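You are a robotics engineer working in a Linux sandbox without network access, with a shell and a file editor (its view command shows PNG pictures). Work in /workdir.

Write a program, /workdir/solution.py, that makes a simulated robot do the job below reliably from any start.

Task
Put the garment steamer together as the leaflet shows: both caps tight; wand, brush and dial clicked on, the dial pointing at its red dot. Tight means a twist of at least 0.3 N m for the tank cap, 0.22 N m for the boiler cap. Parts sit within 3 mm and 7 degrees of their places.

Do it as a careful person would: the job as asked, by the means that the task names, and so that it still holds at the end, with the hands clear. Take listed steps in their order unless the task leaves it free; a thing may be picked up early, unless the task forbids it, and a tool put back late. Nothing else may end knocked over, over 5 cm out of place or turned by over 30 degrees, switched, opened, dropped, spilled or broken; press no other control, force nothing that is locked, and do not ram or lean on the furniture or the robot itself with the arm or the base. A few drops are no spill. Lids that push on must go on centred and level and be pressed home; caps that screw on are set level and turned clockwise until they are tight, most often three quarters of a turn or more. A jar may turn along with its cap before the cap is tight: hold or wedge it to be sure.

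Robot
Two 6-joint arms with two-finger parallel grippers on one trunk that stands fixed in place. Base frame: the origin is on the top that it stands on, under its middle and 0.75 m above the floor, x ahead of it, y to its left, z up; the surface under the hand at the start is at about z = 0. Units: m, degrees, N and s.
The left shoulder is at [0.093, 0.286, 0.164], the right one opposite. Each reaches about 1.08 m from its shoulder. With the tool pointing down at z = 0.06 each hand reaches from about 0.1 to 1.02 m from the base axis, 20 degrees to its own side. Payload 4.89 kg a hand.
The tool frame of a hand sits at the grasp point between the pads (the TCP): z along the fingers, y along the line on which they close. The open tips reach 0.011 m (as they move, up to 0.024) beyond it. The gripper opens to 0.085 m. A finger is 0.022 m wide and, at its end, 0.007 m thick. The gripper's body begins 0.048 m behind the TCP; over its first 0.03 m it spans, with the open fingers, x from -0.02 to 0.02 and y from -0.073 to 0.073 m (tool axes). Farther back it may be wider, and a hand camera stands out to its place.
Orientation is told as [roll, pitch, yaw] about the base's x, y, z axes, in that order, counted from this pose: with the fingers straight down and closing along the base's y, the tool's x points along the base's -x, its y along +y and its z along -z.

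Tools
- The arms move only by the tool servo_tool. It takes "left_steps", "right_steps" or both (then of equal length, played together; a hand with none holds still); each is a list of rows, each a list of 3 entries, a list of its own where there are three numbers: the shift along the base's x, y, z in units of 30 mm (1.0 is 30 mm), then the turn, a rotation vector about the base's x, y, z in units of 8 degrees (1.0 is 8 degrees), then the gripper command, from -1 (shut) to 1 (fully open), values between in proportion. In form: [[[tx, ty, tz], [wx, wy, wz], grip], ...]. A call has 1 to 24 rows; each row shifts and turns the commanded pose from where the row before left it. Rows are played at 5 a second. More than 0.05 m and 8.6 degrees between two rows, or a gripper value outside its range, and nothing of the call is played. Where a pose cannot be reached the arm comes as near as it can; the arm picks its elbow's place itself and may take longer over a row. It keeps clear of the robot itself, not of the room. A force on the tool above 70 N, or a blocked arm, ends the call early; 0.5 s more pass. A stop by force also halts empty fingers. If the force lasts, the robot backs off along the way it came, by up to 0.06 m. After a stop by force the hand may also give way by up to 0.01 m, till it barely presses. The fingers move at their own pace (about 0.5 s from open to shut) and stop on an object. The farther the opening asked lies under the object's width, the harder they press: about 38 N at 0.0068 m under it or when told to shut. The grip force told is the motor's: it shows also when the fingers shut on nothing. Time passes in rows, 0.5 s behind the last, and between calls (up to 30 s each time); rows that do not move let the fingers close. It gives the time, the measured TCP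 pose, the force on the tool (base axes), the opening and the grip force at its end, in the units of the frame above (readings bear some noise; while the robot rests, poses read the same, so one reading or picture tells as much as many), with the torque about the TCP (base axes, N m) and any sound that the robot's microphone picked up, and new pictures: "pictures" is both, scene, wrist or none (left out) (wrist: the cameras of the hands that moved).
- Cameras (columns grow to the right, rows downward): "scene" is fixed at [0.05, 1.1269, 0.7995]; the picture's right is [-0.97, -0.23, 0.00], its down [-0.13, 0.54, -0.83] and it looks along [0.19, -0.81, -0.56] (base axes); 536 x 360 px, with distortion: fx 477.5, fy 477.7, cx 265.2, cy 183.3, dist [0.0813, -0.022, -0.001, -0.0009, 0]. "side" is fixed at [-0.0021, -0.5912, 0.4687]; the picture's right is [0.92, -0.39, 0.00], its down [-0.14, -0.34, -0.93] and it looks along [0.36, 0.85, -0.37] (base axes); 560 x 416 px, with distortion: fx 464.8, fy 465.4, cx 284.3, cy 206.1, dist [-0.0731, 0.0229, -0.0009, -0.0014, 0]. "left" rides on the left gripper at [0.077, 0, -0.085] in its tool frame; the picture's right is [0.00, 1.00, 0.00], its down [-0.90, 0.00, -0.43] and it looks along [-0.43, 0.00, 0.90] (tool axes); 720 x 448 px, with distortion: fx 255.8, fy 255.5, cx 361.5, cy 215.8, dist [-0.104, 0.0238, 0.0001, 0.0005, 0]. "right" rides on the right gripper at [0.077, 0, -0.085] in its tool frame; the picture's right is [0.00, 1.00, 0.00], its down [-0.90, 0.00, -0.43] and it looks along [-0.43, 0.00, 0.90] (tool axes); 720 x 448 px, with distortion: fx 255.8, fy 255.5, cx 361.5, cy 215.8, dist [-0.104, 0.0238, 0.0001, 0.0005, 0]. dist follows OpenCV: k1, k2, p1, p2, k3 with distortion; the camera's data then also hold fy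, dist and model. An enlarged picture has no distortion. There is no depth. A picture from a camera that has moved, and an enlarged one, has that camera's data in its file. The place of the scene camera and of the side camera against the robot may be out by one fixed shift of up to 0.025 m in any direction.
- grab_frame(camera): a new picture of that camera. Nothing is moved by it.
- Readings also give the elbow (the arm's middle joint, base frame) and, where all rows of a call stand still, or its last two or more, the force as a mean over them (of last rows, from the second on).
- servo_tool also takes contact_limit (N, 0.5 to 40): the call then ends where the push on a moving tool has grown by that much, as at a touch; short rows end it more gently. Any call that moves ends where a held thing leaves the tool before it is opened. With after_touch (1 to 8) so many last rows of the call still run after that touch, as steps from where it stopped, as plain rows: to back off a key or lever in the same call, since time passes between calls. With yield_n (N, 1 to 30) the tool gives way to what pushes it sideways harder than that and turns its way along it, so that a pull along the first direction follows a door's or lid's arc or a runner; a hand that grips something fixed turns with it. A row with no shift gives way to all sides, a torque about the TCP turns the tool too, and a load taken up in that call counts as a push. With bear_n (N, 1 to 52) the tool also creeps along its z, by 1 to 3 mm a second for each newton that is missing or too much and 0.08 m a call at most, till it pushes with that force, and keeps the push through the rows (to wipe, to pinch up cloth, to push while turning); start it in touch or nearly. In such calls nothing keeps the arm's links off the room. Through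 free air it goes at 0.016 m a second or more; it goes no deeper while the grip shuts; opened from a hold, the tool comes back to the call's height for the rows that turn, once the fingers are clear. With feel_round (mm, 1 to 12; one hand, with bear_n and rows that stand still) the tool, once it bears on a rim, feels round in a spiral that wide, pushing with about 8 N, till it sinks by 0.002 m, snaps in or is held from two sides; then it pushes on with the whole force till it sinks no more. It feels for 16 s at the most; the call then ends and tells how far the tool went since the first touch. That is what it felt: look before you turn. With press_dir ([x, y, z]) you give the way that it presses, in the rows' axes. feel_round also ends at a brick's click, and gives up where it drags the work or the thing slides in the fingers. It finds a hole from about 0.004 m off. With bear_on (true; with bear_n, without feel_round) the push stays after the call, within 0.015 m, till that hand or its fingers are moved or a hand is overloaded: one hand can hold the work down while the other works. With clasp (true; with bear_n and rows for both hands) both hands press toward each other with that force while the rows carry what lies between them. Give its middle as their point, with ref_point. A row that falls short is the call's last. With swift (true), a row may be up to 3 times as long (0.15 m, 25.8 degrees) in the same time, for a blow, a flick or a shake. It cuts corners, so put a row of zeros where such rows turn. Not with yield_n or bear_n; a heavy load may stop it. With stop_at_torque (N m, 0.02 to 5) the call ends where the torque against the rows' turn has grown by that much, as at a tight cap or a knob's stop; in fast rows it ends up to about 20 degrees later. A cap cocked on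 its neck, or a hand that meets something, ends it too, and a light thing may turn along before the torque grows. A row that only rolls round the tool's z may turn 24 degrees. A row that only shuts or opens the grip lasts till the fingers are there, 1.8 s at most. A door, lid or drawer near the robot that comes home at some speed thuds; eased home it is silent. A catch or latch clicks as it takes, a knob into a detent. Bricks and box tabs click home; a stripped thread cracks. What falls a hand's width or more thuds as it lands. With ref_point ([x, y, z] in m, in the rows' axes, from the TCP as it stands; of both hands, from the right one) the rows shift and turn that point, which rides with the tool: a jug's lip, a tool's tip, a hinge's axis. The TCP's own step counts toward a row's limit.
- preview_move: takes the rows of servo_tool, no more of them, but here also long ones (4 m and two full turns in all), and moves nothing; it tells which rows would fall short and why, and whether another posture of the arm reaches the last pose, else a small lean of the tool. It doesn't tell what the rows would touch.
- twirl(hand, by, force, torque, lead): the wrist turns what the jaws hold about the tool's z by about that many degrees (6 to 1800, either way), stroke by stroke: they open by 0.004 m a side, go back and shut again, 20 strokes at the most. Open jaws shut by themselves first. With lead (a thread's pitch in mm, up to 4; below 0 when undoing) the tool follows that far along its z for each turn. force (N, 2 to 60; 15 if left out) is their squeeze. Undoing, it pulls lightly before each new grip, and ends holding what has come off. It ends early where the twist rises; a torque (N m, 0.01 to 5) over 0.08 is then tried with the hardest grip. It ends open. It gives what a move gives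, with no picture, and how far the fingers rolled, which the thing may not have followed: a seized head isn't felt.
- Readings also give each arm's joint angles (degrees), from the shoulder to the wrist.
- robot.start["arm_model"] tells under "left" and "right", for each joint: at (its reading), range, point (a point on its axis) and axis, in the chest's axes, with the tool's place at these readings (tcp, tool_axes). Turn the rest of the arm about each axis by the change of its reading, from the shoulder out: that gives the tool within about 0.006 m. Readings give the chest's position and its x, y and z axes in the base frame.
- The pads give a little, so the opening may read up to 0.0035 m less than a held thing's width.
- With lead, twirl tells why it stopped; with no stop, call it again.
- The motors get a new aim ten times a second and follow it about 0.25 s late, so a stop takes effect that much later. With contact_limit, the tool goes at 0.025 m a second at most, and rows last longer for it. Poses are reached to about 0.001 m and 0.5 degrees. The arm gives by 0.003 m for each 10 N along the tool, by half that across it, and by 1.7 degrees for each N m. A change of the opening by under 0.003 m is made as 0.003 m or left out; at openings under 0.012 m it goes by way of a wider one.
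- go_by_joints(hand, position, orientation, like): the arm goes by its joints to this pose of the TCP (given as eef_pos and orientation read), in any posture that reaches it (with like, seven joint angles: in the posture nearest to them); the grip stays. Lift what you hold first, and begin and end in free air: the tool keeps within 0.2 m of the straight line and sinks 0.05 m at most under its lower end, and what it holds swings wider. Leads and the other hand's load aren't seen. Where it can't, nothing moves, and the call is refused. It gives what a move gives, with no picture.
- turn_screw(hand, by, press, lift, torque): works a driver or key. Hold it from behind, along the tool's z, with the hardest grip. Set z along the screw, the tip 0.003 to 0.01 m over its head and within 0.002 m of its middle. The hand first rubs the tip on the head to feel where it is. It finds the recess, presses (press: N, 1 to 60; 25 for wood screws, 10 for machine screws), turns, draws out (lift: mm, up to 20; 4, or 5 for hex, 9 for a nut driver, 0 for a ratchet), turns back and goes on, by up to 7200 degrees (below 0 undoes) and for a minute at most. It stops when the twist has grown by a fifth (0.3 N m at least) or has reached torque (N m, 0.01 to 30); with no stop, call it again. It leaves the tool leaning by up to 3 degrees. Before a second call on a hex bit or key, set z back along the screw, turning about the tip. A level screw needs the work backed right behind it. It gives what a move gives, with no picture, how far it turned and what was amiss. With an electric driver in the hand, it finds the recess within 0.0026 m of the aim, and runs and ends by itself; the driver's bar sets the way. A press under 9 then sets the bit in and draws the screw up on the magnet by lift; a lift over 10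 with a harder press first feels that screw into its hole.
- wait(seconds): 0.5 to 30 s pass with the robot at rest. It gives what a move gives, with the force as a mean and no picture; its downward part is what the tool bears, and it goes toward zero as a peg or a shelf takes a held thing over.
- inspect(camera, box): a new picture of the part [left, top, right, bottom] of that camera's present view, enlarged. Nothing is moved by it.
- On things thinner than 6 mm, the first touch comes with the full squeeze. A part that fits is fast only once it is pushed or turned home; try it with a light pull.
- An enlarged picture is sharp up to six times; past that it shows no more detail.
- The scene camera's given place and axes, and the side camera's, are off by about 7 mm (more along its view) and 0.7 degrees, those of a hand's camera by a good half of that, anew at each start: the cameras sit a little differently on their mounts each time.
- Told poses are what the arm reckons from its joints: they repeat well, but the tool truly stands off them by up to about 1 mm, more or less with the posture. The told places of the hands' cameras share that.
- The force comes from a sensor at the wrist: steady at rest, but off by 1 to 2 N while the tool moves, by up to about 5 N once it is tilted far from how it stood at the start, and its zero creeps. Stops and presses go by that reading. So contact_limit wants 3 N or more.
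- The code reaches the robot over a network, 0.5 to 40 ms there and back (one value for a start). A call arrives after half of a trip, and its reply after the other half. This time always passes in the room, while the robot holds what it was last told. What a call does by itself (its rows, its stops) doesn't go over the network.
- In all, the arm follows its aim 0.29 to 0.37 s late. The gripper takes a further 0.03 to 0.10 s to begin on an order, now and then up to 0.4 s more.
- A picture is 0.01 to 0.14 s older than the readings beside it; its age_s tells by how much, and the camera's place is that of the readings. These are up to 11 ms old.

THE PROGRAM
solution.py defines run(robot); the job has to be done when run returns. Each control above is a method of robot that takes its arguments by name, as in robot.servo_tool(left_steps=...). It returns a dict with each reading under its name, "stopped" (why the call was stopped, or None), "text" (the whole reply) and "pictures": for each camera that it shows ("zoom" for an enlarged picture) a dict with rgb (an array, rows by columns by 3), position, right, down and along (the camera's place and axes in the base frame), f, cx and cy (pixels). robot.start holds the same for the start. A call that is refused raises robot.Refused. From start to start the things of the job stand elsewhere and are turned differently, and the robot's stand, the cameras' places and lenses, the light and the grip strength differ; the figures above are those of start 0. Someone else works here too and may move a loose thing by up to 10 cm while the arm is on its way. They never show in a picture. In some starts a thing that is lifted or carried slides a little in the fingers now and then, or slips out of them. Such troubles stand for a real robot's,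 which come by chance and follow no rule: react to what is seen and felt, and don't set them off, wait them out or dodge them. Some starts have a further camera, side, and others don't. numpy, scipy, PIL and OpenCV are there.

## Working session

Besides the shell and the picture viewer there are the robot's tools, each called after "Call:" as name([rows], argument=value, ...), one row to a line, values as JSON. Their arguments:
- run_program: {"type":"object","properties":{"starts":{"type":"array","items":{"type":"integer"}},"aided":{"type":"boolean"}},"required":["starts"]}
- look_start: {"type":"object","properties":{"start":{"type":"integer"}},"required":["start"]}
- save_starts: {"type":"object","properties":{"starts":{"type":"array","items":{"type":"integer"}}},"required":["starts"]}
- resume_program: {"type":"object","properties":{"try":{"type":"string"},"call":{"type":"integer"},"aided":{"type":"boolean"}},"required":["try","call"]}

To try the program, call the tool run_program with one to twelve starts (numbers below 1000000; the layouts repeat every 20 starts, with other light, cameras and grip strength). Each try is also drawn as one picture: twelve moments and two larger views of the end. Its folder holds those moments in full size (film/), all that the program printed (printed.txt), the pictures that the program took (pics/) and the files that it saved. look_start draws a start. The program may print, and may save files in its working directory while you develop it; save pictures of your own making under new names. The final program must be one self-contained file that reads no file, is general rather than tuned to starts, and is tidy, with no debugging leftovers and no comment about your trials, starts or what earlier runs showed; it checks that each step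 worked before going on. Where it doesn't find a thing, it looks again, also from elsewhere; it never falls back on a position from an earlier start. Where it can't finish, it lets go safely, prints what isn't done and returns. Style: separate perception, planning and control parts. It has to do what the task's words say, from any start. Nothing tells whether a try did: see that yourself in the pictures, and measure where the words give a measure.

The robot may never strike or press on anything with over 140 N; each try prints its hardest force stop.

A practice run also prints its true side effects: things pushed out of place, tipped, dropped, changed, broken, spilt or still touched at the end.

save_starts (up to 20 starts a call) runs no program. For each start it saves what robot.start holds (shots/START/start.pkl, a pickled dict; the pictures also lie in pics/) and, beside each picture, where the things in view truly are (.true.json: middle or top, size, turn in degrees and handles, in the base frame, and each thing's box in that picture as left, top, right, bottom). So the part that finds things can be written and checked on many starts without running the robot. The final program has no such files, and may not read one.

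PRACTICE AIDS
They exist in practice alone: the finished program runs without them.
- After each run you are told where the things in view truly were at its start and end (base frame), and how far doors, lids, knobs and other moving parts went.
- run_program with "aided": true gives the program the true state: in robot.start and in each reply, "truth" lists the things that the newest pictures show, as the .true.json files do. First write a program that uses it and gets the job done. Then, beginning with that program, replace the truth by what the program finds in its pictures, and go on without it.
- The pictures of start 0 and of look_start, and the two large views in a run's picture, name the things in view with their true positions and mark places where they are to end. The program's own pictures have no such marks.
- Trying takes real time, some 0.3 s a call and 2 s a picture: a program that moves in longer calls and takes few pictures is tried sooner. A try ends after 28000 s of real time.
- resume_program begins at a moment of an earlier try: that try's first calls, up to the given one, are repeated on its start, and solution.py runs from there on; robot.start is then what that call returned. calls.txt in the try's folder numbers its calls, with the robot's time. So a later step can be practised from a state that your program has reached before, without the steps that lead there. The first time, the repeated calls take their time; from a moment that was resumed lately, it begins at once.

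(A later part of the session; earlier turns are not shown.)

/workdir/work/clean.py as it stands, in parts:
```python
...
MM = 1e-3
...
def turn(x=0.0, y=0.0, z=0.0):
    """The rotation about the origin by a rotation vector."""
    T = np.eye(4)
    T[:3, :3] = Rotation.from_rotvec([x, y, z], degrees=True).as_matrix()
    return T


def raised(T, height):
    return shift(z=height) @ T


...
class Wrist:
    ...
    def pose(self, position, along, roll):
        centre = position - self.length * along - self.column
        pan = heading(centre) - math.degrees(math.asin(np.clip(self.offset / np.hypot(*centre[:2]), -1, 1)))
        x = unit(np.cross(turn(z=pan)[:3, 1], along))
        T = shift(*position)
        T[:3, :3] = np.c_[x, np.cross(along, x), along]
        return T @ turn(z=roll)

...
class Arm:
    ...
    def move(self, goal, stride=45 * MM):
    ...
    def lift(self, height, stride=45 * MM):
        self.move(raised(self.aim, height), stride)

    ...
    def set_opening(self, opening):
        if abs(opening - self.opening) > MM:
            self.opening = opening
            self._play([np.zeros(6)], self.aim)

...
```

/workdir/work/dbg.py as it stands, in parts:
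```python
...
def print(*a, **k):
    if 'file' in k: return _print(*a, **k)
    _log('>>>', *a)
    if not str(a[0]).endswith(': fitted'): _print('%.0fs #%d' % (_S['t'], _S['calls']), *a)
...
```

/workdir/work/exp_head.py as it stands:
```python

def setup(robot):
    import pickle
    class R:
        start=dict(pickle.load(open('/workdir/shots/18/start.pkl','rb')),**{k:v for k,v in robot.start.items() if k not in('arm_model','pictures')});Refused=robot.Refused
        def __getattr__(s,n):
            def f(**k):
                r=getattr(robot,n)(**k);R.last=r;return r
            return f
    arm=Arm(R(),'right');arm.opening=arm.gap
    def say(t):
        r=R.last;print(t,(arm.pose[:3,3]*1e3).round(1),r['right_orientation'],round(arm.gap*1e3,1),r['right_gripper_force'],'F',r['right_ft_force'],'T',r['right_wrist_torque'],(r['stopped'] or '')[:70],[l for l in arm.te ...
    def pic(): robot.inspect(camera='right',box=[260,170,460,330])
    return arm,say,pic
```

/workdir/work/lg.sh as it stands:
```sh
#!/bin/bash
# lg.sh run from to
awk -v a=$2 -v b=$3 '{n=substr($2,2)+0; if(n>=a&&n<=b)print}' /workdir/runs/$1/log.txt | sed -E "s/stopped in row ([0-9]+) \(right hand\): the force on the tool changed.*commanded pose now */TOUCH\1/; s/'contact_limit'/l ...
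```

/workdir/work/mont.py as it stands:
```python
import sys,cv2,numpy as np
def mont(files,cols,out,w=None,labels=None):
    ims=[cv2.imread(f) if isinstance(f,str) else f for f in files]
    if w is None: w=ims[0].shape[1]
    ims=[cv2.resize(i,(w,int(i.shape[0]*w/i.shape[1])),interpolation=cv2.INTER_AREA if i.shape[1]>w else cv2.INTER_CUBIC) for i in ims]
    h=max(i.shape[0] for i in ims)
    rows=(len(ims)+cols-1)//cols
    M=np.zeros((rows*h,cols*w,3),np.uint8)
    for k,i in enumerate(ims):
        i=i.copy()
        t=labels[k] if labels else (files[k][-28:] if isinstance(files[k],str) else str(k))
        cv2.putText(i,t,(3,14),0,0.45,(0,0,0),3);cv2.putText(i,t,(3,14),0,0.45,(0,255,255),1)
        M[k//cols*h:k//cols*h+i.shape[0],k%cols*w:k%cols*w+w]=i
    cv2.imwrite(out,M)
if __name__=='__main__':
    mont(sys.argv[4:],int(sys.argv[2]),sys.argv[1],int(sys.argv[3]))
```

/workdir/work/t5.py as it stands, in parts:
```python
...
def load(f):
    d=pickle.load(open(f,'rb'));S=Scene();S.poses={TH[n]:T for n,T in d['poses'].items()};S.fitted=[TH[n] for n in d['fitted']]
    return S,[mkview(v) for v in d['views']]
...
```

```bash
cd /workdir; grep -h " load " runs/021_start6[0-7]/log.txt | awk '{print}' | sed -E 's/ TRUE.*//' | grep -v "foot moved \[0.0, 0.0, 0.0\]" | cut -c1-220; echo; for s in 60 61 62 63 64 65 66 67; do echo -n "$s: "; grep " load " runs/021_start$s/log.txt | sed -E 's/.* load ([a-z ]+) (True|False).*\[\(([0-9.]+),.*\), \(([0-9.]+),.*/\1 \3\/\4;/' | tr '\n' ' '; echo; done
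```

```text
 241.9 #116 load dial True foot moved [-1.1, 0.5, 1.7] rot [-0.0, -0.0, -0.6] [(0.62, [0.1, 0.4, 0.0], -0.0), (0.73, [-1.1, 0.5, 1.7], -0.0)] (422.5 190.0 73.1 yaw 71.8 tilt 0.2) o28
 441.0 #223 load wand True foot moved [0.9, 0.2, 0.1] rot [0.0, 1.8, -0.1] [(0.3, [0.1, 0.2, 0.0], -0.0), (0.57, [0.9, 0.2, 0.1], 1.8)] (348.4 252.7 28.7 yaw 70.8 tilt 2.0) o60
  77.7 #41 load limescale trap True foot moved [-1.4, 0.1, 1.8] rot [-0.0, -1.4, 0.0] [(0.62, [0.6, 0.0, -0.0], 0.0), (0.77, [-1.4, 0.1, 1.8], -1.4)] (233.1 71.5 75.9 yaw -18.0 tilt 1.4) o4
 429.6 #224 load wand True foot moved [0.6, 0.0, 2.7] rot [-0.0, 1.4, 0.1] [(0.36, [0.0, -0.4, -0.0], 0.0), (0.63, [0.6, 0.0, 2.7], 1.4)] (276.6 30.8 75.7 yaw -114.6 tilt 1.2) o62
 116.1 #69 load seal ring True foot moved [0.7, -0.1, 0.5] rot [-0.0, -0.3, -0.0] [(0.59, [0.3, -0.1, 0.0], -0.0), (0.7, [0.7, -0.1, 0.5], -0.3)] (207.2 135.0 97.1 yaw 103.3 tilt 0.3) o14
 144.8 #89 load boiler cap True foot moved [-1.6, -0.2, -0.6] rot [0.0, -3.0, -0.0] [(0.4, [0.0, 0.0, -0.0], -0.0), (0.72, [-1.6, -0.2, -0.6], -3.0)] (150.1 80.9 95.8 yaw -106.7 tilt 3.0) o20
 261.8 #115 load dial True foot moved [-1.8, 0.1, 1.4] rot [-0.0, 0.1, 0.2] [(0.67, [-0.4, -0.0, 0.0], 0.0), (0.79, [-1.8, 0.1, 1.4], 0.1)] (176.5 109.7 114.3 yaw 19.3 tilt 0.3) o28
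 297.3 #143 load water tank True foot moved [-1.3, 0.5, 0.7] rot [-0.0, -0.2, -0.0] [(0.56, [-0.4, 0.6, 0.0], -0.0), (0.67, [-1.3, 0.5, 0.7], -0.2)] (118.7 161.6 88.6 yaw 19.8 tilt 0.0) o36
 491.3 #254 load brush True foot moved [0.5, -0.1, 0.1] rot [-0.0, -0.6, 0.1] [(0.78, [0.3, -0.1, -0.0], 0.0), (0.89, [0.5, -0.1, 0.1], -0.6)] (267.2 149.1 194.9 yaw 15.8 tilt 0.6) o70
 245.8 #115 load dial True foot moved [-1.9, 0.3, 1.1] rot [0.0, 0.1, 0.4] [(0.58, [-0.5, 0.0, 0.0], -0.0), (0.79, [-1.9, 0.3, 1.1], 0.1)] (301.6 132.8 114.9 yaw -65.6 tilt 0.1) o28
 307.7 #165 load filter True foot moved [-1.8, 0.6, 0.9] rot [-0.0, -0.8, -0.0] [(0.61, [-0.2, 0.3, 0.0], -0.0), (0.73, [-1.8, 0.6, 0.9], -0.8)] (351.6 194.9 90.7 yaw -5.7 tilt 1.1) o44
 301.9 #166 load filter True foot moved [-1.4, 0.5, 0.1] rot [-0.0, -0.6, -0.0] [(0.53, [-0.2, 0.3, 0.0], 0.0), (0.65, [-1.4, 0.5, 0.1], -0.6)] (289.3 47.9 92.0 yaw -9.7 tilt 0.6) o44
 440.4 #223 load wand True foot moved [-1.9, 0.1, 5.0] rot [-0.0, -0.5, -0.6] [(0.38, [0.2, -0.3, -0.0], -0.0), (0.67, [-1.9, 0.1, 5.0], -0.5)] (246.3 104.7 114.7 yaw 178.9 tilt 0.5) o60
 479.6 #251 load brush True foot moved [0.3, -0.4, 0.0] rot [-0.0, 0.8, 0.1] [(0.69, [0.3, -0.3, 0.0], 0.0), (0.86, [0.3, -0.4, 0.0], 0.8)] (166.7 108.7 196.0 yaw 177.0 tilt 0.9) o70
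 245.9 #116 load dial True foot moved [-1.4, 0.5, 0.9] rot [-0.0, 0.1, -0.1] [(0.63, [-0.5, 0.3, 0.0], -0.0), (0.76, [-1.4, 0.5, 0.9], 0.1)] (304.5 48.2 69.3 yaw -56.6 tilt 0.3) o30
 425.7 #217 load wand True foot moved [-0.7, -0.5, -0.4] rot [0.0, -0.6, 0.2] [(0.56, [0.3, -0.4, -0.0], -0.0), (0.74, [-0.7, -0.5, -0.4], -0.6)] (401.0 -19.0 29.6 yaw -59.1 tilt 0.4) o60
 417.5 #219 load wand True foot moved [-0.7, 0.5, 0.1] rot [-0.0, -0.5, 0.5] [(0.64, [0.2, 0.3, 0.0], 0.0), (0.76, [-0.7, 0.5, 0.1], -0.5)] (226.8 35.2 108.9 yaw -178.1 tilt 0.5) o60

60: limescale trap 0.67/0.7; limescale trap 0.67/0.71; seal ring 0.68/0.7; seal ring 0.74/0.75; boiler cap 0.74/0.75; boiler cap 0.79/0.72; dial 0.74/0.78; dial 0.73/0.78; water tank 0.56/0.64; water tank 0.58/0.66; filter 0.73/0.78; filter 0.71/0.77; tank cap 0.79/0.8; tank cap 0.8/0.81; wand 0.65/0.72; wand 0.64/0.68; 
61: limescale trap 0.59/0.61; limescale trap 0.64/0.67; seal ring 0.61/0.65; seal ring 0.66/0.67; boiler cap 0.67/0.71; boiler cap 0.68/0.69; dial 0.62/0.73; dial 0.65/0.67; water tank 0.52/0.58; water tank 0.56/0.6; filter 0.52/0.58; filter 0.59/0.66; tank cap 0.71/0.76; tank cap 0.72/0.74; wand 0.3/0.57; wand 0.62/0.64; brush 0.74/0.78; brush 0.72/0.79; 
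62: limescale trap 0.62/0.77; limescale trap 0.76/0.76; seal ring 0.7/0.71; seal ring 0.73/0.75; boiler cap 0.71/0.73; boiler cap 0.68/0.69; dial 0.75/0.79; dial 0.69/0.71; water tank 0.65/0.67; water tank 0.62/0.63; filter 0.63/0.71; filter 0.68/0.75; tank cap 0.76/0.78; tank cap 0.78/0.79; wand 0.58/0.66; wand 0.36/0.63; brush 0.78/0.82; brush 0.8/0.87; 
63: limescale trap 0.67/0.76; limescale trap 0.69/0.75; seal ring 0.66/0.69; seal ring 0.59/0.7; boiler cap 0.4/0.72; boiler cap 0.66/0.69; dial 0.67/0.79; dial 0.76/0.77; water tank 0.56/0.67; water tank 0.65/0.6; filter 0.62/0.64; filter 0.68/0.74; tank cap 0.76/0.81; tank cap 0.76/0.78; wand 0.61/0.67; wand 0.61/0.7; brush 0.75/0.84; brush 0.78/0.89; 
64: limescale trap 0.75/0.77; limescale trap 0.71/0.76; seal ring 0.63/0.71; seal ring 0.66/0.72; boiler cap 0.76/0.74; boiler cap 0.74/0.76; dial 0.58/0.79; dial 0.8/0.8; water tank 0.6/0.66; water tank 0.58/0.65; filter 0.61/0.73; filter 0.74/0.74; tank cap 0.73/0.76; tank cap 0.77/0.77; wand 0.67/0.76; wand 0.65/0.7; 
65: limescale trap 0.7/0.74; limescale trap 0.71/0.73; seal ring 0.62/0.65; seal ring 0.67/0.7; boiler cap 0.66/0.75; boiler cap 0.72/0.77; dial 0.65/0.69; dial 0.64/0.71; water tank 0.57/0.6; water tank 0.57/0.66; filter 0.53/0.65; filter 0.72/0.73; tank cap 0.74/0.78; tank cap 0.71/0.78; wand 0.38/0.67; wand 0.65/0.67; brush 0.81/0.86; brush 0.69/0.86; 
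66: limescale trap 0.73/0.79; limescale trap 0.68/0.73; seal ring 0.71/0.72; seal ring 0.73/0.73; boiler cap 0.76/0.72; boiler cap 0.69/0.74; dial 0.72/0.77; dial 0.63/0.76; water tank 0.57/0.58; water tank 0.58/0.6; filter 0.65/0.73; filter 0.64/0.72; tank cap 0.71/0.76; tank cap 0.7/0.73; wand 0.56/0.74; wand 0.68/0.7; 
67: limescale trap 0.71/0.75; limescale trap 0.69/0.75; seal ring 0.66/0.67; seal ring 0.69/0.71; boiler cap 0.74/0.79; boiler cap 0.65/0.7; dial 0.64/0.73; dial 0.67/0.73; water tank 0.6/0.65; water tank 0.63/0.65; filter 0.72/0.76; filter 0.68/0.71; tank cap 0.79/0.8; tank cap 0.8/0.8; wand 0.64/0.76; wand 0.67/0.68; brush 0.76/0.78; brush 0.72/0.8; 
```

```bash
cd /workdir; work/lg.sh 021_start69 54 65 230; echo; work/lg.sh 021_start70 57 66 200; work/lg.sh 021_start70 99 109 230; echo; work/lg.sh 021_start60 57 62 200
```

```text
 90.4 #54 . servo 1 [168.2,-107.3,65.5] [-0.2,-0.1,-164.9] F [0.0,0.3,0.2] Tz 0.0 gap 53.6 0.0 
 91.5 #55 . servo 2 [168.0,-107.8,115.8] [-0.3,-0.1,-165.0] F [0.1,-0.1,-0.3] Tz -0.02 gap 53.6 0.1 
 93.1 #56 . servo 5 [223.7,-91.5,115.4] [-0.2,-0.1,165.3] F [-0.5,0.0,0.0] Tz -0.01 gap 53.6 0.1 
 94.1 #57 . servo 2 [223.1,-91.2,45.7] [0.0,-0.2,165.3] F [0.1,-0.1,-0.3] Tz -0.01 gap 53.6 0.0 
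 94.1 #58 confirm seal ring True (223.8 -91.7 3.2 yaw 0.0 tilt 0.0) [0.86,0.76] o11 TRUE [0.224,-0.091,0.008] yaw -91.0 tilt 0 z [0.004,0.012] 
 95.7 #59 . servo 4 {lim: 6} [223.6,-90.8,27.7] [-0.1,-0.1,165.2] F [-0.5,0.0,0.3] Tz 0.01 gap 53.6 0.1 
 96.7 #60 . servo 1 [223.6,-90.8,28.0] [-0.1,-0.1,165.2] F [0.1,0.1,1.1] Tz -0.01 gap 31.1 0.8 
 98.5 #61 . servo 6 {lim: 10} [223.4,-91.3,52.8] [-0.1,-0.1,165.3] F [-0.3,-0.3,-0.4] Tz -0.02 gap 30.4 0.1 
 100.2 #62 . servo 4 [223.3,-91.3,132.6] [-0.2,-0.1,165.2] F [-0.3,-0.4,0.0] Tz -0.01 gap 30.4 0.1 
 102.8 #63 . servo 9 [237.9,147.0,132.5] [0.1,-0.1,174.0] F [-0.2,-0.2,0.0] Tz -0.01 gap 30.4 0.0 
 102.8 #65 load seal ring False foot moved [0.0,0.0,0.0] rot [0.0,0.0,-0.0] [(0.0,[0.1,0.2,-0.0],-0.0),(0.0,[0.8,0.2,-0.7],-0.5)] (238.4 146.9 107.7 yaw 9.0 tilt 0.1) o12 TRUE [0.223,-0.093,0.008] yaw -90.0 tilt 0 z [0.004,0.012]
 102.8 #65 >>> seal ring: it is not seen in the fingers

 92.7 #57 . servo 2 [217.5,-101.7,116.6] [-0.1,-0.2,-165.2] F [-0.6,-0.3,0.0] Tz 0.01 gap 53.4 0.1 
 93.8 #58 . servo 2 [216.7,-101.2,44.9] [0.0,0.0,-165.0] F [0.1,0.5,0.0] Tz 0.03 gap 53.4 0.1 
 93.8 #59 confirm seal ring True (217.3 -100.8 2.8 yaw -0.0 tilt 0.0) [0.8,0.64] o11 TRUE [0.217,-0.1,0.008] yaw -90.0 tilt 0 z [0.004,0.012] 
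 95.4 #60 . servo 4 {lim: 6} [217.3,-101.0,27.9] [-0.1,0.1,-165.0] F [-0.3,0.1,-0.2] Tz 0.0 gap 53.4 0.1 
 96.9 #61 . servo 1 [217.2,-101.1,28.1] [-0.1,0.1,-165.0] F [0.0,0.6,0.0] Tz 0.0 gap 29.3 0.9 
 98.7 #62 . servo 6 {lim: 10} [217.3,-101.3,53.2] [-0.1,0.0,-165.0] F [-0.3,0.8,-0.7] Tz 0.01 gap 29.6 0.1 
 100.4 #63 . servo 4 [217.1,-101.2,133.3] [-0.2,0.0,-165.0] F [-0.1,0.2,-0.8] Tz -0.01 gap 29.6 0.2 
 103.6 #64 . servo 12 [303.4,143.7,132.6] [0.0,0.0,115.4] F [-0.6,0.0,-0.3] Tz 0.0 gap 29.6 0.0 
 103.6 #66 load seal ring False foot moved [0.0,0.0,0.0] rot [0.0,0.0,-0.0] [(0.0,[0.1,0.0,0.0],0.0),(0.0,[0.3,0.0,0.8],0.4)] (303.5 143.6 107.3 yaw -79.6 tilt 0.1) o12 TRUE [0.217,-0.101,0.008] yaw -
 103.6 #66 >>> seal ring: it is not seen in the fingers
 145.0 #99 load seal ring True foot moved [0.0,0.0,0.0] rot [-0.0,0.0,0.0] [(0.68,[-0.2,-0.1,-0.0],-0.0),(0.69,[-0.3,-0.1,0.0],-0.2)] (336.6 74.3 97.3 yaw 40.2 tilt 0.3) o18 TRUE [0.335,0.074,0.103] yaw -50.0 tilt 1 z [0.099,0.107
 145.0 #100 confirm base True (317.2 92.0 0.7 yaw -99.6 tilt 0.0) [0.65,0.69] o19 TRUE [0.317,0.093,0.036] yaw -100.0 tilt 0 z [0.0,0.072] 
 147.4 #101 . servo 3 {lim: 5} [337.3,75.4,121.5] [-0.2,0.8,40.2] F [-0.9,0.3,-0.2] Tz 0.02 gap 32.0 1.6 
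 150.3 #102 . servo 15 {lim: 5} [337.0,75.6,93.9] [0.1,1.2,40.3] F [-0.2,0.1,-0.5] Tz 0.0 gap 29.6 0.0 TOUCH12
 158.6 #103 . servo 2 {'bear_n': 12,'feel_round': 4,'press_dir': [0,0,-1]} [338.6,78.1,86.0] [-1.9,0.7,39.3] F [1.0,-1.7,1.3] Tz 0.01 gap 30.0 1.6 the right tool went since the first touch: [0.001,0.002,-0.0023] | stopped in row 2
 162.2 #104 . servo 15 {lim: 8} [337.6,78.0,127.6] [-1.7,0.6,39.3] F [-0.2,0.4,-0.6] Tz 0.0 gap 29.6 0.0 
 163.1 #106 . servo 1 [337.7,78.0,137.5] [-1.7,0.7,39.3] F [-0.2,0.0,-0.5] Tz 0.0 gap 29.6 0.0 
 164.0 #107 . servo 1 [335.7,75.9,138.2] [0.1,1.0,40.4] F [-0.2,0.1,-0.6] Tz -0.01 gap 29.6 0.0 
 164.8 #108 . servo 1 [335.9,76.0,128.0] [0.1,1.1,40.4] F [0.1,0.2,-0.5] Tz 0.02 gap 29.6 0.1 
 164.8 #109 load seal ring False foot moved [0.0,0.0,0.0] rot [-0.0,0.0,0.0] [(0.08,[-0.0,0.3,-0.0],0.0),(0.17,[-0.2,-0.1,14.1],-0.5)] (335.8 74.9 97.5 yaw 40.4 tilt 0.2) o20 TRUE [0.339,0.073,0.07] yaw -41.0 tilt 37 z [0.054,0.08
 164.8 #109 >>> seal ring: it is not seen in the fingers

 96.3 #57 . servo 2 [220.0,-67.1,67.0] [0.1,-0.1,180.0] F [-0.1,-0.3,0.0] Tz -0.01 gap 53.6 0.1 
 97.2 #58 . servo 1 [219.9,-67.3,45.2] [0.2,0.0,180.0] F [-0.3,-0.1,0.1] Tz -0.01 gap 53.6 0.0 
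 97.2 #59 confirm seal ring True (219.8 -67.6 3.2 yaw -0.0 tilt 0.0) [0.88,0.75] o11 TRUE [0.219,-0.068,0.008] yaw -91.0 tilt 0 z [0.004,0.012] 
 98.9 #60 . servo 4 {lim: 6} [220.0,-67.1,27.8] [0.2,0.0,180.0] F [-0.6,0.5,-0.3] Tz 0.0 gap 53.6 0.0 
 100.9 #61 . servo 1 [220.0,-67.3,28.5] [-0.2,0.1,180.0] F [-1.0,-1.0,1.4] Tz 0.0 gap 30.2 2.0 
 102.8 #62 . servo 6 {lim: 10} [219.6,-67.7,53.1] [-0.2,0.1,180.0] F [-0.2,-0.1,-0.7] Tz -0.02 gap 29.9 2.3 
```

```bash
cd /workdir; work/lg.sh 021_start71 55 60 230; echo; work/lg.sh 021_start71 117 159 230
```

```text
 89.5 #55 confirm seal ring True (227.5 -190.6 3.2 yaw 0.0 tilt 0.0) [0.86] o10 TRUE [0.231,-0.193,0.008] yaw -91.0 tilt 0 z [0.004,0.012] 
 90.8 #56 . servo 1 [166.4,-187.9,66.2] [0.0,0.1,179.9] F [-0.3,0.0,-0.1] Tz 0.02 gap 53.6 0.2 
 91.9 #57 . servo 2 [166.2,-188.0,116.3] [-0.1,0.2,179.9] F [-0.3,0.1,0.2] Tz -0.03 gap 53.6 0.1 
 92.9 #58 . servo 2 [227.5,-190.6,116.2] [0.0,-0.1,179.9] F [-0.2,0.1,0.0] Tz 0.0 gap 53.6 0.0 
 93.9 #59 . servo 2 [227.5,-190.4,44.8] [0.1,0.0,179.9] F [-0.6,-0.4,0.0] Tz 0.0 gap 53.6 0.0 
 93.9 #60 confirm seal ring False (227.5 -190.6 3.2 yaw 0.0 tilt 0.0) [0.86,0.0] o11 TRUE [0.248,-0.205,0.008] yaw -90.0 tilt 0 z [0.004,0.012] 
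 93.9 #60 >>> seal ring: it has moved

 170.6 #117 load boiler cap True foot moved [0.0,0.0,0.0] rot [-0.0,-0.0,-0.0] [(0.73,[0.3,-0.0,0.0],-0.0),(0.74,[0.3,-0.1,0.4],0.4)] (188.2 -11.1 97.2 yaw -157.1 tilt 0.3) o25 TRUE [0.188,-0.011,0.114] yaw 106.0 tilt 3 z [0.095,0
 170.6 #118 confirm base True (205.0 8.5 0.0 yaw 172.9 tilt 0.0) [0.8,0.8] o26 TRUE [0.206,0.009,0.036] yaw 173.0 tilt 0 z [0.0,0.072] 
 172.7 #119 . servo 3 {lim: 5} [188.2,-11.0,128.0] [0.0,3.1,-157.1] F [-0.6,0.0,-0.2] Tz 0.01 gap 41.6 33.5 
 175.5 #120 . servo 13 {lim: 5} [188.2,-11.7,101.6] [0.0,3.0,-157.1] F [-0.6,-0.4,0.4] Tz -0.01 gap 41.6 34.0 TOUCH11
 182.9 #121 . servo 24 {'bear_n': 6,'stop_at_torque': 0.15} [187.9,-11.5,99.0] [1.8,1.1,-84.8] F [-3.4,-2.0,3.1] Tz 0.04 gap 41.6 33.8 
 183.7 #122 . servo 1 {'bear_n': 6,'stop_at_torque': 0.15} [187.9,-11.5,98.9] [1.9,1.6,-96.7] F [-5.4,-3.2,5.9] Tz 0.06 gap 41.6 33.9 
 258.4 #123 . twirl 0 {'hand': 'right','by': 1200,'force': 25,'torque': 0.37,'lead': 2} [186.9,-14.1,95.4] [-2.2,-2.1,70.0] F [-0.7,0.2,-0.6] Tz -0.01 gap 61.2 0.2 fingers rolled: 769.0 | strokes: 7 | stopped: the twist at the wri
 259.8 #124 . servo 4 [186.8,-14.7,129.4] [-2.3,-1.8,70.0] F [-0.1,0.2,-0.5] Tz -0.01 gap 61.2 0.0 
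 259.8 #125 confirm base False (205.0 8.5 0.0 yaw 172.9 tilt 0.0) [0.1] o27 TRUE [0.208,0.003,0.036] yaw 161.0 tilt 0 z [0.0,0.072] 
 259.8 #125 confirm boiler cap True (187.1 -13.6 57.7 yaw 172.9 tilt 0.0) [0.78] o28 TRUE [0.188,-0.014,0.075] yaw 85.0 tilt 0 z [0.058,0.093] [2.4,-0.3,0.0]
 259.8 #125 >>> boiler cap: fitted
 262.9 #126 . servo 7 [210.3,238.8,129.5] [-0.4,0.4,90.3] F [-0.3,0.1,-0.2] Tz -0.01 gap 61.2 0.1 
 263.9 #127 . servo 2 [210.0,239.0,75.2] [0.1,0.1,89.8] F [-0.1,0.1,0.2] Tz 0.0 gap 61.2 0.0 
 263.9 #128 confirm dial True (210.1 181.9 3.4 yaw 0.0 tilt 0.0) [0.73] o29 TRUE [0.211,0.182,0.012] yaw -140.0 tilt 0 z [0.004,0.02] 
 263.9 #128 face dial True (210.1 181.9 3.4 yaw -144.0 tilt 0.0) 0.99
 265.6 #129 . servo 1 [210.1,238.9,75.4] [0.1,0.1,89.8] F [-0.2,0.0,0.2] Tz 0.0 gap 41.2 0.1 
 268.7 #130 . servo 12 [210.3,181.2,75.5] [-0.1,0.1,6.0] F [0.0,0.2,-0.2] Tz 0.0 gap 41.2 0.1 
 269.5 #131 . servo 1 [209.5,182.0,53.7] [-0.1,0.2,6.1] F [-0.3,-0.4,0.0] Tz 0.01 gap 41.2 0.0 
 269.5 #132 confirm dial True (210.2 181.9 4.0 yaw -141.0 tilt 0.0) [0.82,0.69] o30 TRUE [0.211,0.182,0.012] yaw -140.0 tilt 0 z [0.004,0.02] 
 271.2 #133 . servo 4 {lim: 6} [209.3,181.7,33.5] [-0.2,0.2,8.8] F [0.1,0.1,0.1] Tz 0.03 gap 41.2 0.1 
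 272.2 #134 . servo 1 [209.3,181.7,33.4] [-0.2,0.2,8.8] F [-0.2,-0.2,0.1] Tz 0.03 gap 29.9 34.0 
 274.0 #135 . servo 6 {lim: 10} [209.6,181.6,58.7] [-0.2,0.2,8.8] F [-0.2,0.2,-0.5] Tz -0.01 gap 29.9 30.7 
 275.5 #136 . servo 4 [209.5,181.7,145.3] [-0.2,0.2,8.8] F [-0.2,0.3,-0.2] Tz 0.01 gap 29.9 34.1 
 277.7 #137 . servo 8 [225.0,-3.5,145.0] [-0.3,0.2,-37.2] F [-0.2,0.3,-0.2] Tz 0.0 gap 29.9 33.3 
 277.7 #139 load dial True foot moved [0.0,0.0,0.0] rot [-0.0,-0.0,0.0] [(0.42,[-0.3,-0.4,-0.0],0.0),(0.44,[-0.8,-0.4,0.6],-0.2)] (225.6 -4.2 115.6 yaw 172.8 tilt 0.3) o31 TRUE [0.226,-0.004,0.124] yaw 174.0 tilt 0 z [0.116,0.132]
 277.7 #139 confirm base False (205.0 8.5 0.0 yaw 172.9 tilt 0.0) [0.1] o32 TRUE [0.208,0.003,0.036] yaw 161.0 tilt 0 z [0.0,0.072] 
 280.2 #140 . servo 6 [225.7,-3.0,280.4] [-0.3,0.2,-37.1] F [-0.1,-0.5,0.0] Tz -0.01 gap 29.9 33.8 
 283.0 #141 . servo 11 [299.8,260.1,279.4] [0.1,0.0,0.0] F [-0.1,-0.1,-1.1] Tz -0.02 gap 29.9 34.0 
 284.7 #143 . servo 5 [400.4,259.6,280.2] [0.2,-0.1,0.0] F [0.1,-0.3,-0.5] Tz 0.0 gap 29.9 33.9 
 286.8 #145 . servo 7 [400.7,79.4,280.3] [0.1,0.1,0.0] F [-0.2,0.1,-0.3] Tz 0.01 gap 29.9 34.1 
 288.5 #147 . servo 5 [300.1,79.8,280.2] [0.0,0.1,0.0] F [0.2,-0.2,-0.5] Tz 0.0 gap 29.9 34.1 
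 290.5 #149 . servo 7 [299.4,-100.6,280.5] [0.0,-0.1,-0.1] F [-0.3,-0.2,-0.7] Tz 0.01 gap 29.9 33.5 
 292.2 #151 . servo 5 [400.6,-100.6,280.1] [-0.1,0.0,-0.1] F [-0.3,0.1,-0.8] Tz 0.0 gap 29.9 33.6 
 292.2 #152 find_base True (207.1 2.1 0.0 yaw 161.0 tilt 0.0)
 292.2 #152 survey 33 missing: ['dial']
 300.9 #153 . servo 8 [224.2,-12.7,280.1] [-0.4,0.1,-48.8] F [-0.2,-0.2,-0.8] Tz -0.03 gap 29.9 33.9 
 302.8 #154 . servo 6 [224.4,-12.6,145.0] [0.2,-0.1,-49.2] F [-0.1,-0.3,-0.1] Tz 0.01 gap 29.9 33.8 
 302.8 #156 load dial True foot moved [-1.1,-0.2,2.6] rot [-0.0,-0.3,-1.4] [(0.46,[0.3,0.0,0.0],0.0),(0.58,[-1.1,-0.2,2.6],-0.3)] (225.7 -14.2 113.0 yaw 162.2 tilt 0.7) o34 TRUE [0.226,-0.014,0.122] yaw 166.0 tilt 0 z [0.114,0.13]
 302.8 #156 confirm base True (207.2 2.6 -0.0 yaw 161.1 tilt 0.0) [0.85] o35 TRUE [0.208,0.003,0.036] yaw 161.0 tilt 0 z [0.0,0.072] 
 304.6 #157 . servo 4 [172.3,47.5,145.0] [0.0,0.5,-50.2] F [0.0,-0.6,-0.6] Tz 0.01 gap 29.9 33.7 
 305.7 #158 . servo 2 [173.2,47.0,102.4] [0.0,0.5,-50.2] F [-0.3,-0.4,-0.4] Tz 0.0 gap 29.9 33.7 
 305.7 #159 load dial False foot moved [0.0,0.0,0.0] rot [0.0,-0.0,0.0] [(0.24,[0.1,-0.5,0.0],-0.0),(0.24,[-0.2,-0.6,0.4],-0.1)] (174.2 45.5 70.4 yaw 161.2 tilt 0.0) o36 TRUE [0.174,0.046,0.079] yaw 165.0 tilt 0 z [0.071,0.087]
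 305.7 #159 >>> dial: it is not seen in the fingers
```

```bash
cd /workdir; python3 work/mont.py work/m.png 3 520 runs/021_start63/o020*.jpg runs/021_start71/o023*.jpg runs/021_start71/o036*.jpg runs/021_start69/o011*.jpg runs/021_start70/o018*.jpg runs/021_start61/o060*.jpg; work/lg.sh 021_start71 105 113 200; python3 - <<'EOF'
import json,glob
seen={}
for s in range(20):
    th={}
    for f in glob.glob(f'/workdir/shots/{s}/pics/*.true.json'):
        d=json.load(open(f)); d=d if isinstance(d,list) else d.get('things',d)
        for t in d: th[t['name']+str(t['centre'])]=t
    if s==0: print(list(th.values())[0])
    ry=[t['centre'][1] for t in th.values() if t['name']=='fabric brush']
    print(s,ry,[(t['name'][:12],t['centre'],t.get('size'),t['yaw']) for t in th.values() if 'bag' in t['name'] and t['centre'][1]<0][:2])
EOF
```

```text
 153.6 #105 confirm boiler cap True (295.3 -188.0 4.1 yaw -0.0 tilt 0.0) [0.89,0.83] o22 TRUE [0.296,-0.188,0.022] yaw -90.0 tilt 0 z [0.004,0.039] 
 155.7 #106 . servo 6 {lim: 6} [295.5,-187.8,41.7] [-0.2,-0.2,-0.1] F [-0.1,0.0,0.0] Tz 0.02 gap 52.9 0.1 
 156.8 #107 . servo 1 [295.5,-187.8,41.9] [-0.1,0.2,-0.1] F [-0.3,0.0,0.4] Tz 0.02 gap 42.1 33.6 
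 158.6 #108 . servo 6 {lim: 10} [295.3,-188.0,67.3] [-0.1,0.3,-0.1] F [-0.4,0.4,-0.7] Tz -0.01 gap 42.1 33.9 
 160.4 #109 . servo 4 [294.9,-188.0,133.1] [-0.1,0.3,-0.1] F [-0.3,0.2,-0.3] Tz 0.02 gap 42.1 34.2 
 165.9 #110 . servo 24 [128.6,-49.2,132.9] [-0.3,0.0,-169.1] F [-0.2,-0.1,-0.8] Tz 0.01 gap 41.6 33.7 
 166.9 #111 . servo 2 [117.7,-40.9,133.1] [0.0,0.0,-157.1] F [-0.4,-0.1,0.1] Tz 0.0 gap 41.6 33.8 
 166.9 #113 load boiler cap True foot moved [-1.8,-0.2,-0.8] rot [0.0,-3.1,-0.0] [(0.4,[-0.0,-0.0,0.0],0.0),(0.71,[-1.8,-0.2,-0.8],-3.1)] (116.1 -41.4 96.2 yaw -157.1 tilt 3.3) o23 TRUE [0.117,-0.041,
 166.9 #113 confirm base True (205.0 8.5 0.1 yaw 172.9 tilt 0.0) [0.81] o24 TRUE [0.206,0.009,0.036] yaw 173.0 tilt 0 z [0.0,0.072] 
{'name': 'steamer base', 'centre': [0.32, 0.087, 0.036], 'size': [0.2, 0.11, 0.072], 'yaw': 159.0, 'tilt': 0, 'foot_top_z': [0.0, 0.072], 'box': [-5, -28, 159, 106]}
0 [-0.069] []
1 [-0.088] []
2 [-0.1] []
3 [-0.083] []
4 [-0.082] []
5 [-0.094] []
6 [-0.1] []
7 [-0.128] []
8 [-0.091] []
9 [-0.094] []
10 [-0.1] []
11 [-0.188] []
12 [-0.1] []
13 [-0.058] []
14 [-0.088] []
15 [-0.084] []
16 [-0.1] []
17 [-0.135] []
18 [-0.1] []
19 [-0.077] []
```

View /workdir/work/m.png

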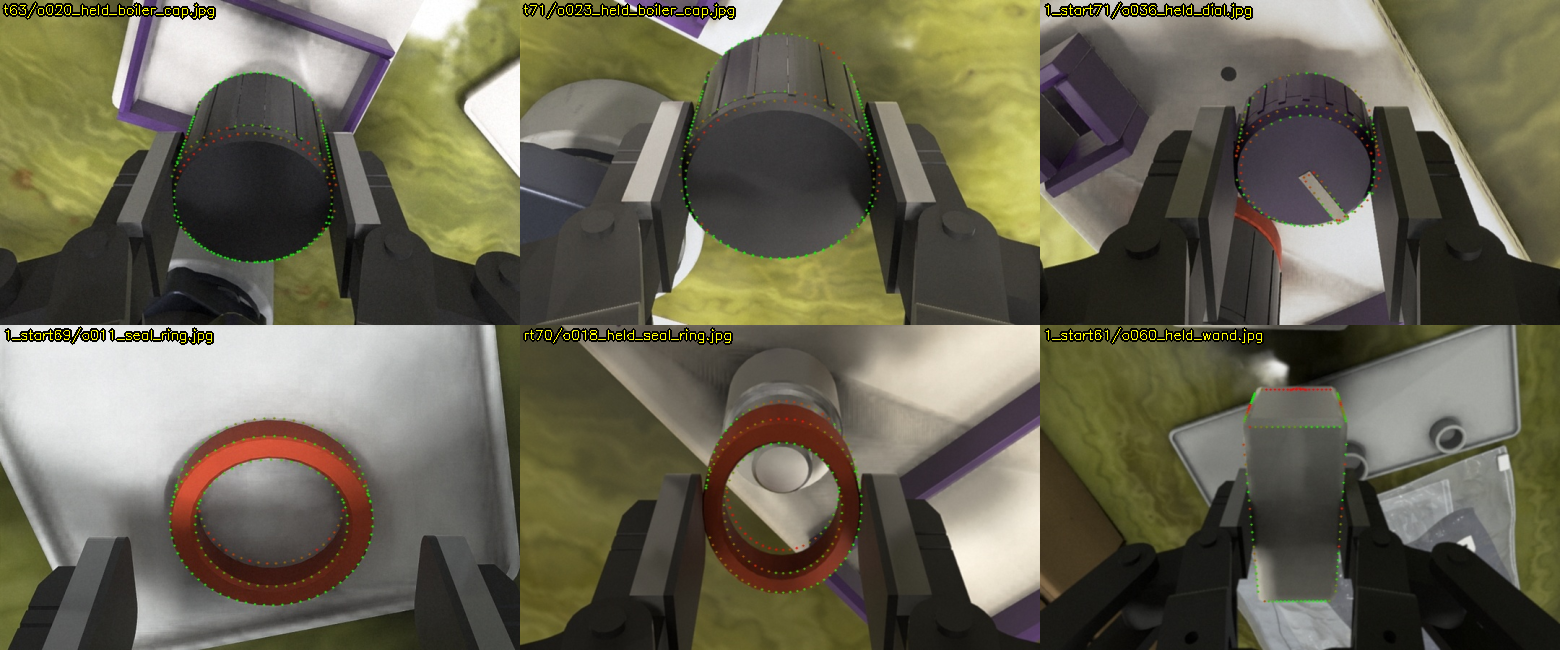

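```bash
cd /workdir; python3 work/mont.py work/m.png 3 520 runs/021_start60/o020*.jpg runs/021_start71/o025*.jpg runs/021_start62/o020*.jpg; cat work/clean.py work/exp_head.py > solution.py; cat >> solution.py <<'EOF'
def run(robot):
    arm,say,pic=setup(robot)
    arm.opening=53*MM
    home=arm.pose.copy()
    for yaw in (0,15,-75):
      for target in (36,33,31,28):
        arm.move(raised(home,0.02)@turn(z=yaw)); arm.move(home@turn(z=yaw),5*MM)
        arm.set_opening(target*MM); say(f'yaw {yaw} closed {target}')
        arm.lift(0.004,2*MM); say('   lifted')
        if yaw==0: pic()
        arm.lift(-0.004,2*MM); arm.set_opening(53*MM)
EOF
```

```text
(no output)
```

View /workdir/work/m.png

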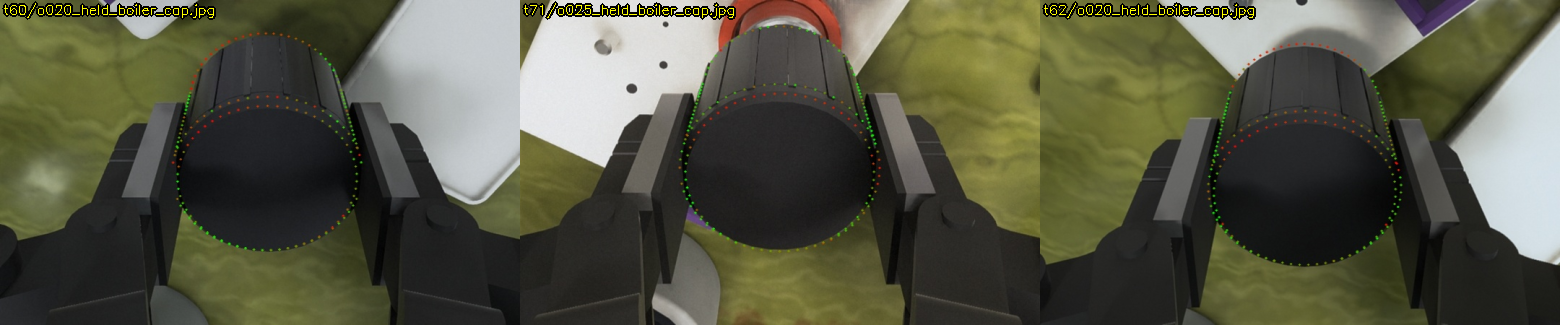

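Call:
resume_program(try="021_start69", call=59)

```text
start 69: the program ran to its end; ended at 191 s after 77 calls; force stops 0; side effects: wand tray is still touched; picture: runs/022_start69/film.png
truly, at the start (base frame, m): steamer base middle [0.309, 0.113, 0.036], turned 19.0 degrees; limescale trap middle [0.245, 0.328, 0.032], turned -90.0 degrees; seal ring middle [0.224, -0.091, 0.008], turned -91.0 degrees; water tank middle [0.415, 0.3, 0.045], turned -90.0 degrees; filter cartridge middle [0.33, 0.326, 0.039], turned -90.0 degrees; boiler cap middle [0.301, -0.109, 0.022], turned 5.0 degrees; steam dial middle [0.211, 0.282, 0.012], turned -140.0 degrees; tank cap middle [0.285, 0.28, 0.02], turned -90.0 degrees; steam wand middle [0.432, -0.095, 0.072], turned -91.0 degrees; fabric brush middle [0.364, -0.094, 0.013], turned -91.0 degrees; front flap middle [0.57, 0.533, 0.295], turned to 0.0 degrees (shut 0.0, open 90.0); front flap middle [0.572, 0.537, 0.211], turned to 0.0 degrees (shut 0.0, open 90.0); front flap middle [0.575, 0.523, 0.379], turned to 0.0 degrees (shut 0.0, open 90.0); steamer leaflet middle [0.69, 0.108, 0.3], turned -90.0 degrees; front flap middle [0.569, 0.506, 0.462], turned to 0.0 degrees (shut 0.0, open 90.0); front flap middle [0.578, 0.54, 0.127], turned to 0.0 degrees (shut 0.0, open 90.0)
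truly, at the end (base frame, m): steamer base middle [0.309, 0.113, 0.036], turned 19.0 degrees; limescale trap middle [0.316, 0.138, 0.06], turned -101.0 degrees; seal ring middle [0.223, -0.092, 0.008], turned -90.0 degrees; water tank middle [0.415, 0.3, 0.045], turned -90.0 degrees; filter cartridge middle [0.33, 0.326, 0.039], turned -90.0 degrees; boiler cap middle [0.295, -0.107, 0.022], turned 4.0 degrees; steam dial middle [0.211, 0.282, 0.012], turned -140.0 degrees; tank cap middle [0.285, 0.28, 0.02], turned -90.0 degrees; steam wand middle [0.427, -0.095, 0.072], turned -92.0 degrees; fabric brush middle [0.358, -0.093, 0.013], turned -92.0 degrees; wand tray middle [0.327, -0.092, 0.011], turned -92.0 degrees; bagged black top middle [0.307, -0.334, 0.014], turned -92.0 degrees; bagged grey top middle [0.279, -0.341, 0.033], turned -91.0 degrees; bagged light blue top middle [0.279, -0.372, 0.048], turned -88.0 degrees; bagged rainbow top middle [0.335, -0.412, 0.065], turned -93.0 degrees; bagged orange sweatshirt middle [0.536, -0.33, 0.025], turned -93.0 degrees
truly, parts that move: front flap turns from 0 (shut) to 90 (open) degrees: 0 at the start, 0 to 0 on the way, 0 at the end; front flap turns from 0 (shut) to 90 (open) degrees: 0 at the start, 0 to 0 on the way, 0 at the end; front flap turns from 0 (shut) to 90 (open) degrees: 0 at the start, 0 to 0 on the way, 0 at the end; front flap turns from 0 (shut) to 90 (open) degrees: 0 at the start, 0 to 0 on the way, 0 at the end; front flap turns from 0 (shut) to 90 (open) degrees: 0 at the start, 0 to 0 on the way, 0 at the end; front flap turns from 0 (shut) to 90 (open) degrees: 0 at the start, 0 to 0 on the way, 0 at the end; front flap turns from 0 (shut) to 90 (open) degrees: 0 at the start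, 0 to 0 on the way, 0 at the end; front flap turns from 0 (shut) to 90 (open) degrees: 0 at the start, 0 to 0 on the way, 0 at the end
[0.03, 0.04, 0.01]  []
   lifted [223.6 -91.4  31.4] [-0.1, -0.2, 165.2] 35.7 1.8 F [-0.5, 0.2, -0.2] T [-0.05, -0.06, -0.01]  []
yaw 0 closed 33 [223.4 -91.3  28.2] [0.0, -0.2, 165.2] 33.6 1.1 F [-0.3, 0.0, 2.4] T [-0.07, 0.0, -0.01]  []
   lifted [223.3 -91.4  32.5] [-0.1, -0.2, 165.2] 33.9 2.4 F [-0.5, 0.1, -0.6] T [-0.02, -0.07, -0.02]  []
yaw 0 closed 31 [223.7 -91.   28.3] [-0.1, -0.2, 165.2] 31.5 1.2 F [-0.4, -0.5, 1.9] T [-0.1, 0.05, 0.01]  []
   lifted [224.  -91.2  31.5] [-0.1, -0.2, 165.2] 31.5 1.2 F [0.0, 0.2, -0.1] T [0.01, -0.04, 0.0]  []
yaw 0 closed 28 [223.7 -91.1  28.6] [-0.1, -0.3, 165.2] 29.7 1.7 F [-0.2, 0.7, 0.2] T [-0.08, -0.06, 0.0]  []
   lifted [223.5 -91.3  31.7] [0.0, -0.3, 165.2] 28.3 1.5 F [0.0, -0.1, -0.6] T [0.02, 0.0, 0.01]  []
yaw 15 closed 36 [223.7 -91.4  28.3] [-0.2, -0.2, 149.9] 35.3 1.5 F [-0.2, 0.0, 1.1] T [0.03, -0.04, -0.01]  []
   lifted [223.7 -91.3  31.4] [-0.1, -0.2, 149.9] 35.3 1.2 F [0.2, -0.1, -0.4] T [0.02, 0.03, 0.0]  []
yaw 15 closed 33 [223.8 -91.2  28.4] [-0.1, -0.2, 149.9] 33.9 1.5 F [0.4, 0.0, 0.9] T [0.04, 0.03, 0.01]  []
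   lifted [223.5 -91.4  31.5] [-0.1, -0.2, 149.9] 33.9 0.8 F [-0.2, 0.3, -0.3] T [-0.05, -0.04, 0.01]  []
yaw 15 closed 31 [223.6 -91.3  28.3] [0.0, -0.2, 149.9] 31.8 1.8 F [-0.5, -0.4, 2.1] T [0.03, -0.05, 0.0]  []
   lifted [223.7 -91.4  32. ] [-0.1, -0.2, 149.9] 31.8 1.9 F [-0.4, 0.2, -0.1] T [-0.02, -0.06, -0.02]  []
yaw 15 closed 28 [223.6 -91.2  28.9] [0.0, -0.2, 149.9] 28.7 3.1 F [-0.6, -0.7, 3.1] T [-0.07, -0.01, 0.0]  []
   lifted [223.6 -91.3  32.2] [-0.1, -0.2, 149.9] 28.3 2.0 F [-0.1, 0.1, -0.9] T [-0.02, 0.0, -0.02]  []
yaw -75 closed 36 [223.7 -91.5  27.8] [-0.1, -0.1, -119.9] 36.4 1.0 F [-0.3, -0.4, 1.5] T [0.02, 0.03, 0.0]  []
   lifted [223.6 -91.4  32. ] [-0.1, 0.0, -119.9] 36.4 1.2 F [-0.2, 0.5, -0.3] T [-0.04, -0.04, 0.0]  []
yaw -75 closed 33 [223.4 -91.3  27.4] [-0.2, 0.1, -119.9] 33.6 1.2 F [-0.6, 0.4, 0.6] T [-0.03, -0.02, 0.0]  []
   lifted [223.7 -91.4  31.3] [-0.1, 0.1, -119.9] 33.6 0.3 F [0.3, 0.4, 0.2] T [0.0, -0.03, -0.03]  []
yaw -75 closed 31 [223.5 -91.4  27.4] [-0.2, 0.1, -119.9] 31.1 1.7 F [0.0, -0.2, 0.6] T [0.0, -0.01, 0.0]  []
   lifted [223.6 -91.4  32.1] [-0.2, 0.1, -119.9] 31.1 1.1 F [0.1, 0.1, -0.3] T [-0.02, -0.01, -0.02]  []
yaw -75 closed 28 [223.7 -91.3  28.5] [-0.3, 0.0, -119.8] 28.7 3.2 F [-1.2, 0.3, 1.6] T [0.02, -0.02, 0.01]  []
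   lifted [223.7 -91.3  31.2] [-0.3, 0.1, -119.8] 28.7 2.2 F [-0.2, -0.2, 0.0] T [0.03, -0.02, -0.02]  []
```

```bash
cd /workdir; ls runs/022_start69/pics | head; python3 work/mont.py work/m.png 4 390 runs/022_start69/pics/*zoom*.png; head -3 runs/022_start69/printed.txt; for s in 60 61 62 63 64 65 66 67 68 71; do awk '/confirm seal ring True/{c++} c>=2&&/servo/{n++; if(n>=2&&n<=4)print}' runs/021_start$s/log.txt | sed -E 's/.*\] \[([-0-9., ]+)\] F \[([-0-9., ]+)\].*gap/\1 | \2 | /' | tr '\n' ';'; grep -m1 -E "load seal" runs/021_start$s/log.txt | cut -c1-40; done
```

```text
076_zoom.json
076_zoom.png
085_zoom.json
085_zoom.png
093_zoom.json
093_zoom.png
101_zoom.json
101_zoom.png
yaw 0 closed 36 [223.6 -91.   28. ] [-0.1, -0.1, 165.2] 33.9 1.3 F [0.2, -0.3, 0.2] T [0.03, 0.04, 0.01]  []
   lifted [223.6 -91.4  31.4] [-0.1, -0.2, 165.2] 35.7 1.8 F [-0.5, 0.2, -0.2] T [-0.05, -0.06, -0.01]  []
yaw 0 closed 33 [223.4 -91.3  28.2] [0.0, -0.2, 165.2] 33.6 1.1 F [-0.3, 0.0, 2.4] T [-0.07, 0.0, -0.01]  []
-0.2, 0.1, 180.0 | -1.0, -1.0, 1.4 |  30.2 2.0 ;-0.2, 0.1, 180.0 | -0.2, -0.1, -0.7 |  29.9 2.3 ;-0.1, -0.1, 180.0 | -0.7, -0.5, -0.7 |  30.2 2.8 ; 106.5 #66 load seal ring True foot move
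0.2, 0.0, -149.7 | -0.2, 0.0, 1.9 |  31.1 1.8 ;0.2, 0.0, -149.7 | -0.1, -0.1, -0.5 |  31.1 1.7 ;0.2, 0.1, -149.7 | 0.1, -0.5, -0.5 |  31.1 1.6 ; 101.2 #65 load seal ring True foot move
-0.1, 0.1, 179.9 | 0.0, -0.3, 1.3 |  31.2 1.7 ;-0.1, 0.1, 179.9 | 0.3, -0.5, 0.3 |  31.2 1.6 ;-0.1, 0.2, 179.9 | 1.7, -0.1, 0.5 |  31.2 1.8 ; 106.8 #66 load seal ring True foot move
0.0, -0.2, -120.3 | -0.8, -0.5, 3.1 |  31.6 2.1 ;0.1, -0.2, -120.2 | 0.6, -0.8, -1.3 |  31.2 1.7 ;0.1, -0.2, -120.2 | 0.2, -0.4, -0.4 |  31.2 1.3 ; 113.2 #66 load seal ring True foot move
0.2, -0.1, -149.9 | 0.2, 0.2, 2.8 |  31.3 2.3 ;0.2, -0.1, -149.9 | 0.2, -0.1, -0.6 |  31.3 1.7 ;0.1, -0.1, -149.9 | 0.1, -0.3, -0.2 |  31.3 1.4 ; 110.7 #67 load seal ring True foot move
-0.2, 0.0, -150.0 | -0.6, 1.6, 2.6 |  31.6 2.3 ;-0.1, 0.0, -150.0 | 0.2, 1.5, -0.1 |  31.2 1.3 ;-0.1, 0.1, -150.0 | -0.2, 0.1, 0.5 |  31.2 1.7 ; 102.7 #64 load seal ring True foot move
0.1, -0.2, -179.7 | -0.8, -0.6, 2.4 |  31.3 1.8 ;0.1, -0.1, -179.7 | -0.3, -0.5, -0.3 |  31.3 1.7 ;0.1, -0.1, -179.7 | -0.4, -0.5, -0.2 |  31.3 1.6 ; 106.9 #65 load seal ring True foot move
-0.3, -0.1, -179.9 | -0.3, -0.1, 1.0 |  31.6 2.3 ;-0.3, 0.0, -179.9 | 0.2, -0.6, -0.4 |  31.3 1.4 ;-0.3, 0.0, -179.9 | 0.6, -0.4, -1.4 |  31.3 0.8 ; 101.3 #64 load seal ring True foot move
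-0.3, 0.0, -29.9 | -0.3, -0.8, 1.2 |  31.6 1.7 ;-0.2, -0.1, -29.9 | -0.6, -0.3, -0.5 |  31.6 1.5 ;-0.2, -0.1, -29.9 | -0.4, -0.1, -0.8 |  30.8 0.0 heard: thud; 111.7 #66 load seal ring False foot mov
0.0, 0.2, -120.1 | 0.1, 0.0, -0.2 |  53.6 0.1 ;-0.3, -0.2, -120.1 | -0.3, 0.1, 0.3 |  53.6 0.0 ;-0.2, -0.1, -120.0 | 0.1, 0.2, 0.3 |  53.6 0.1 ; 136.5 #90 load seal ring True foot move
```

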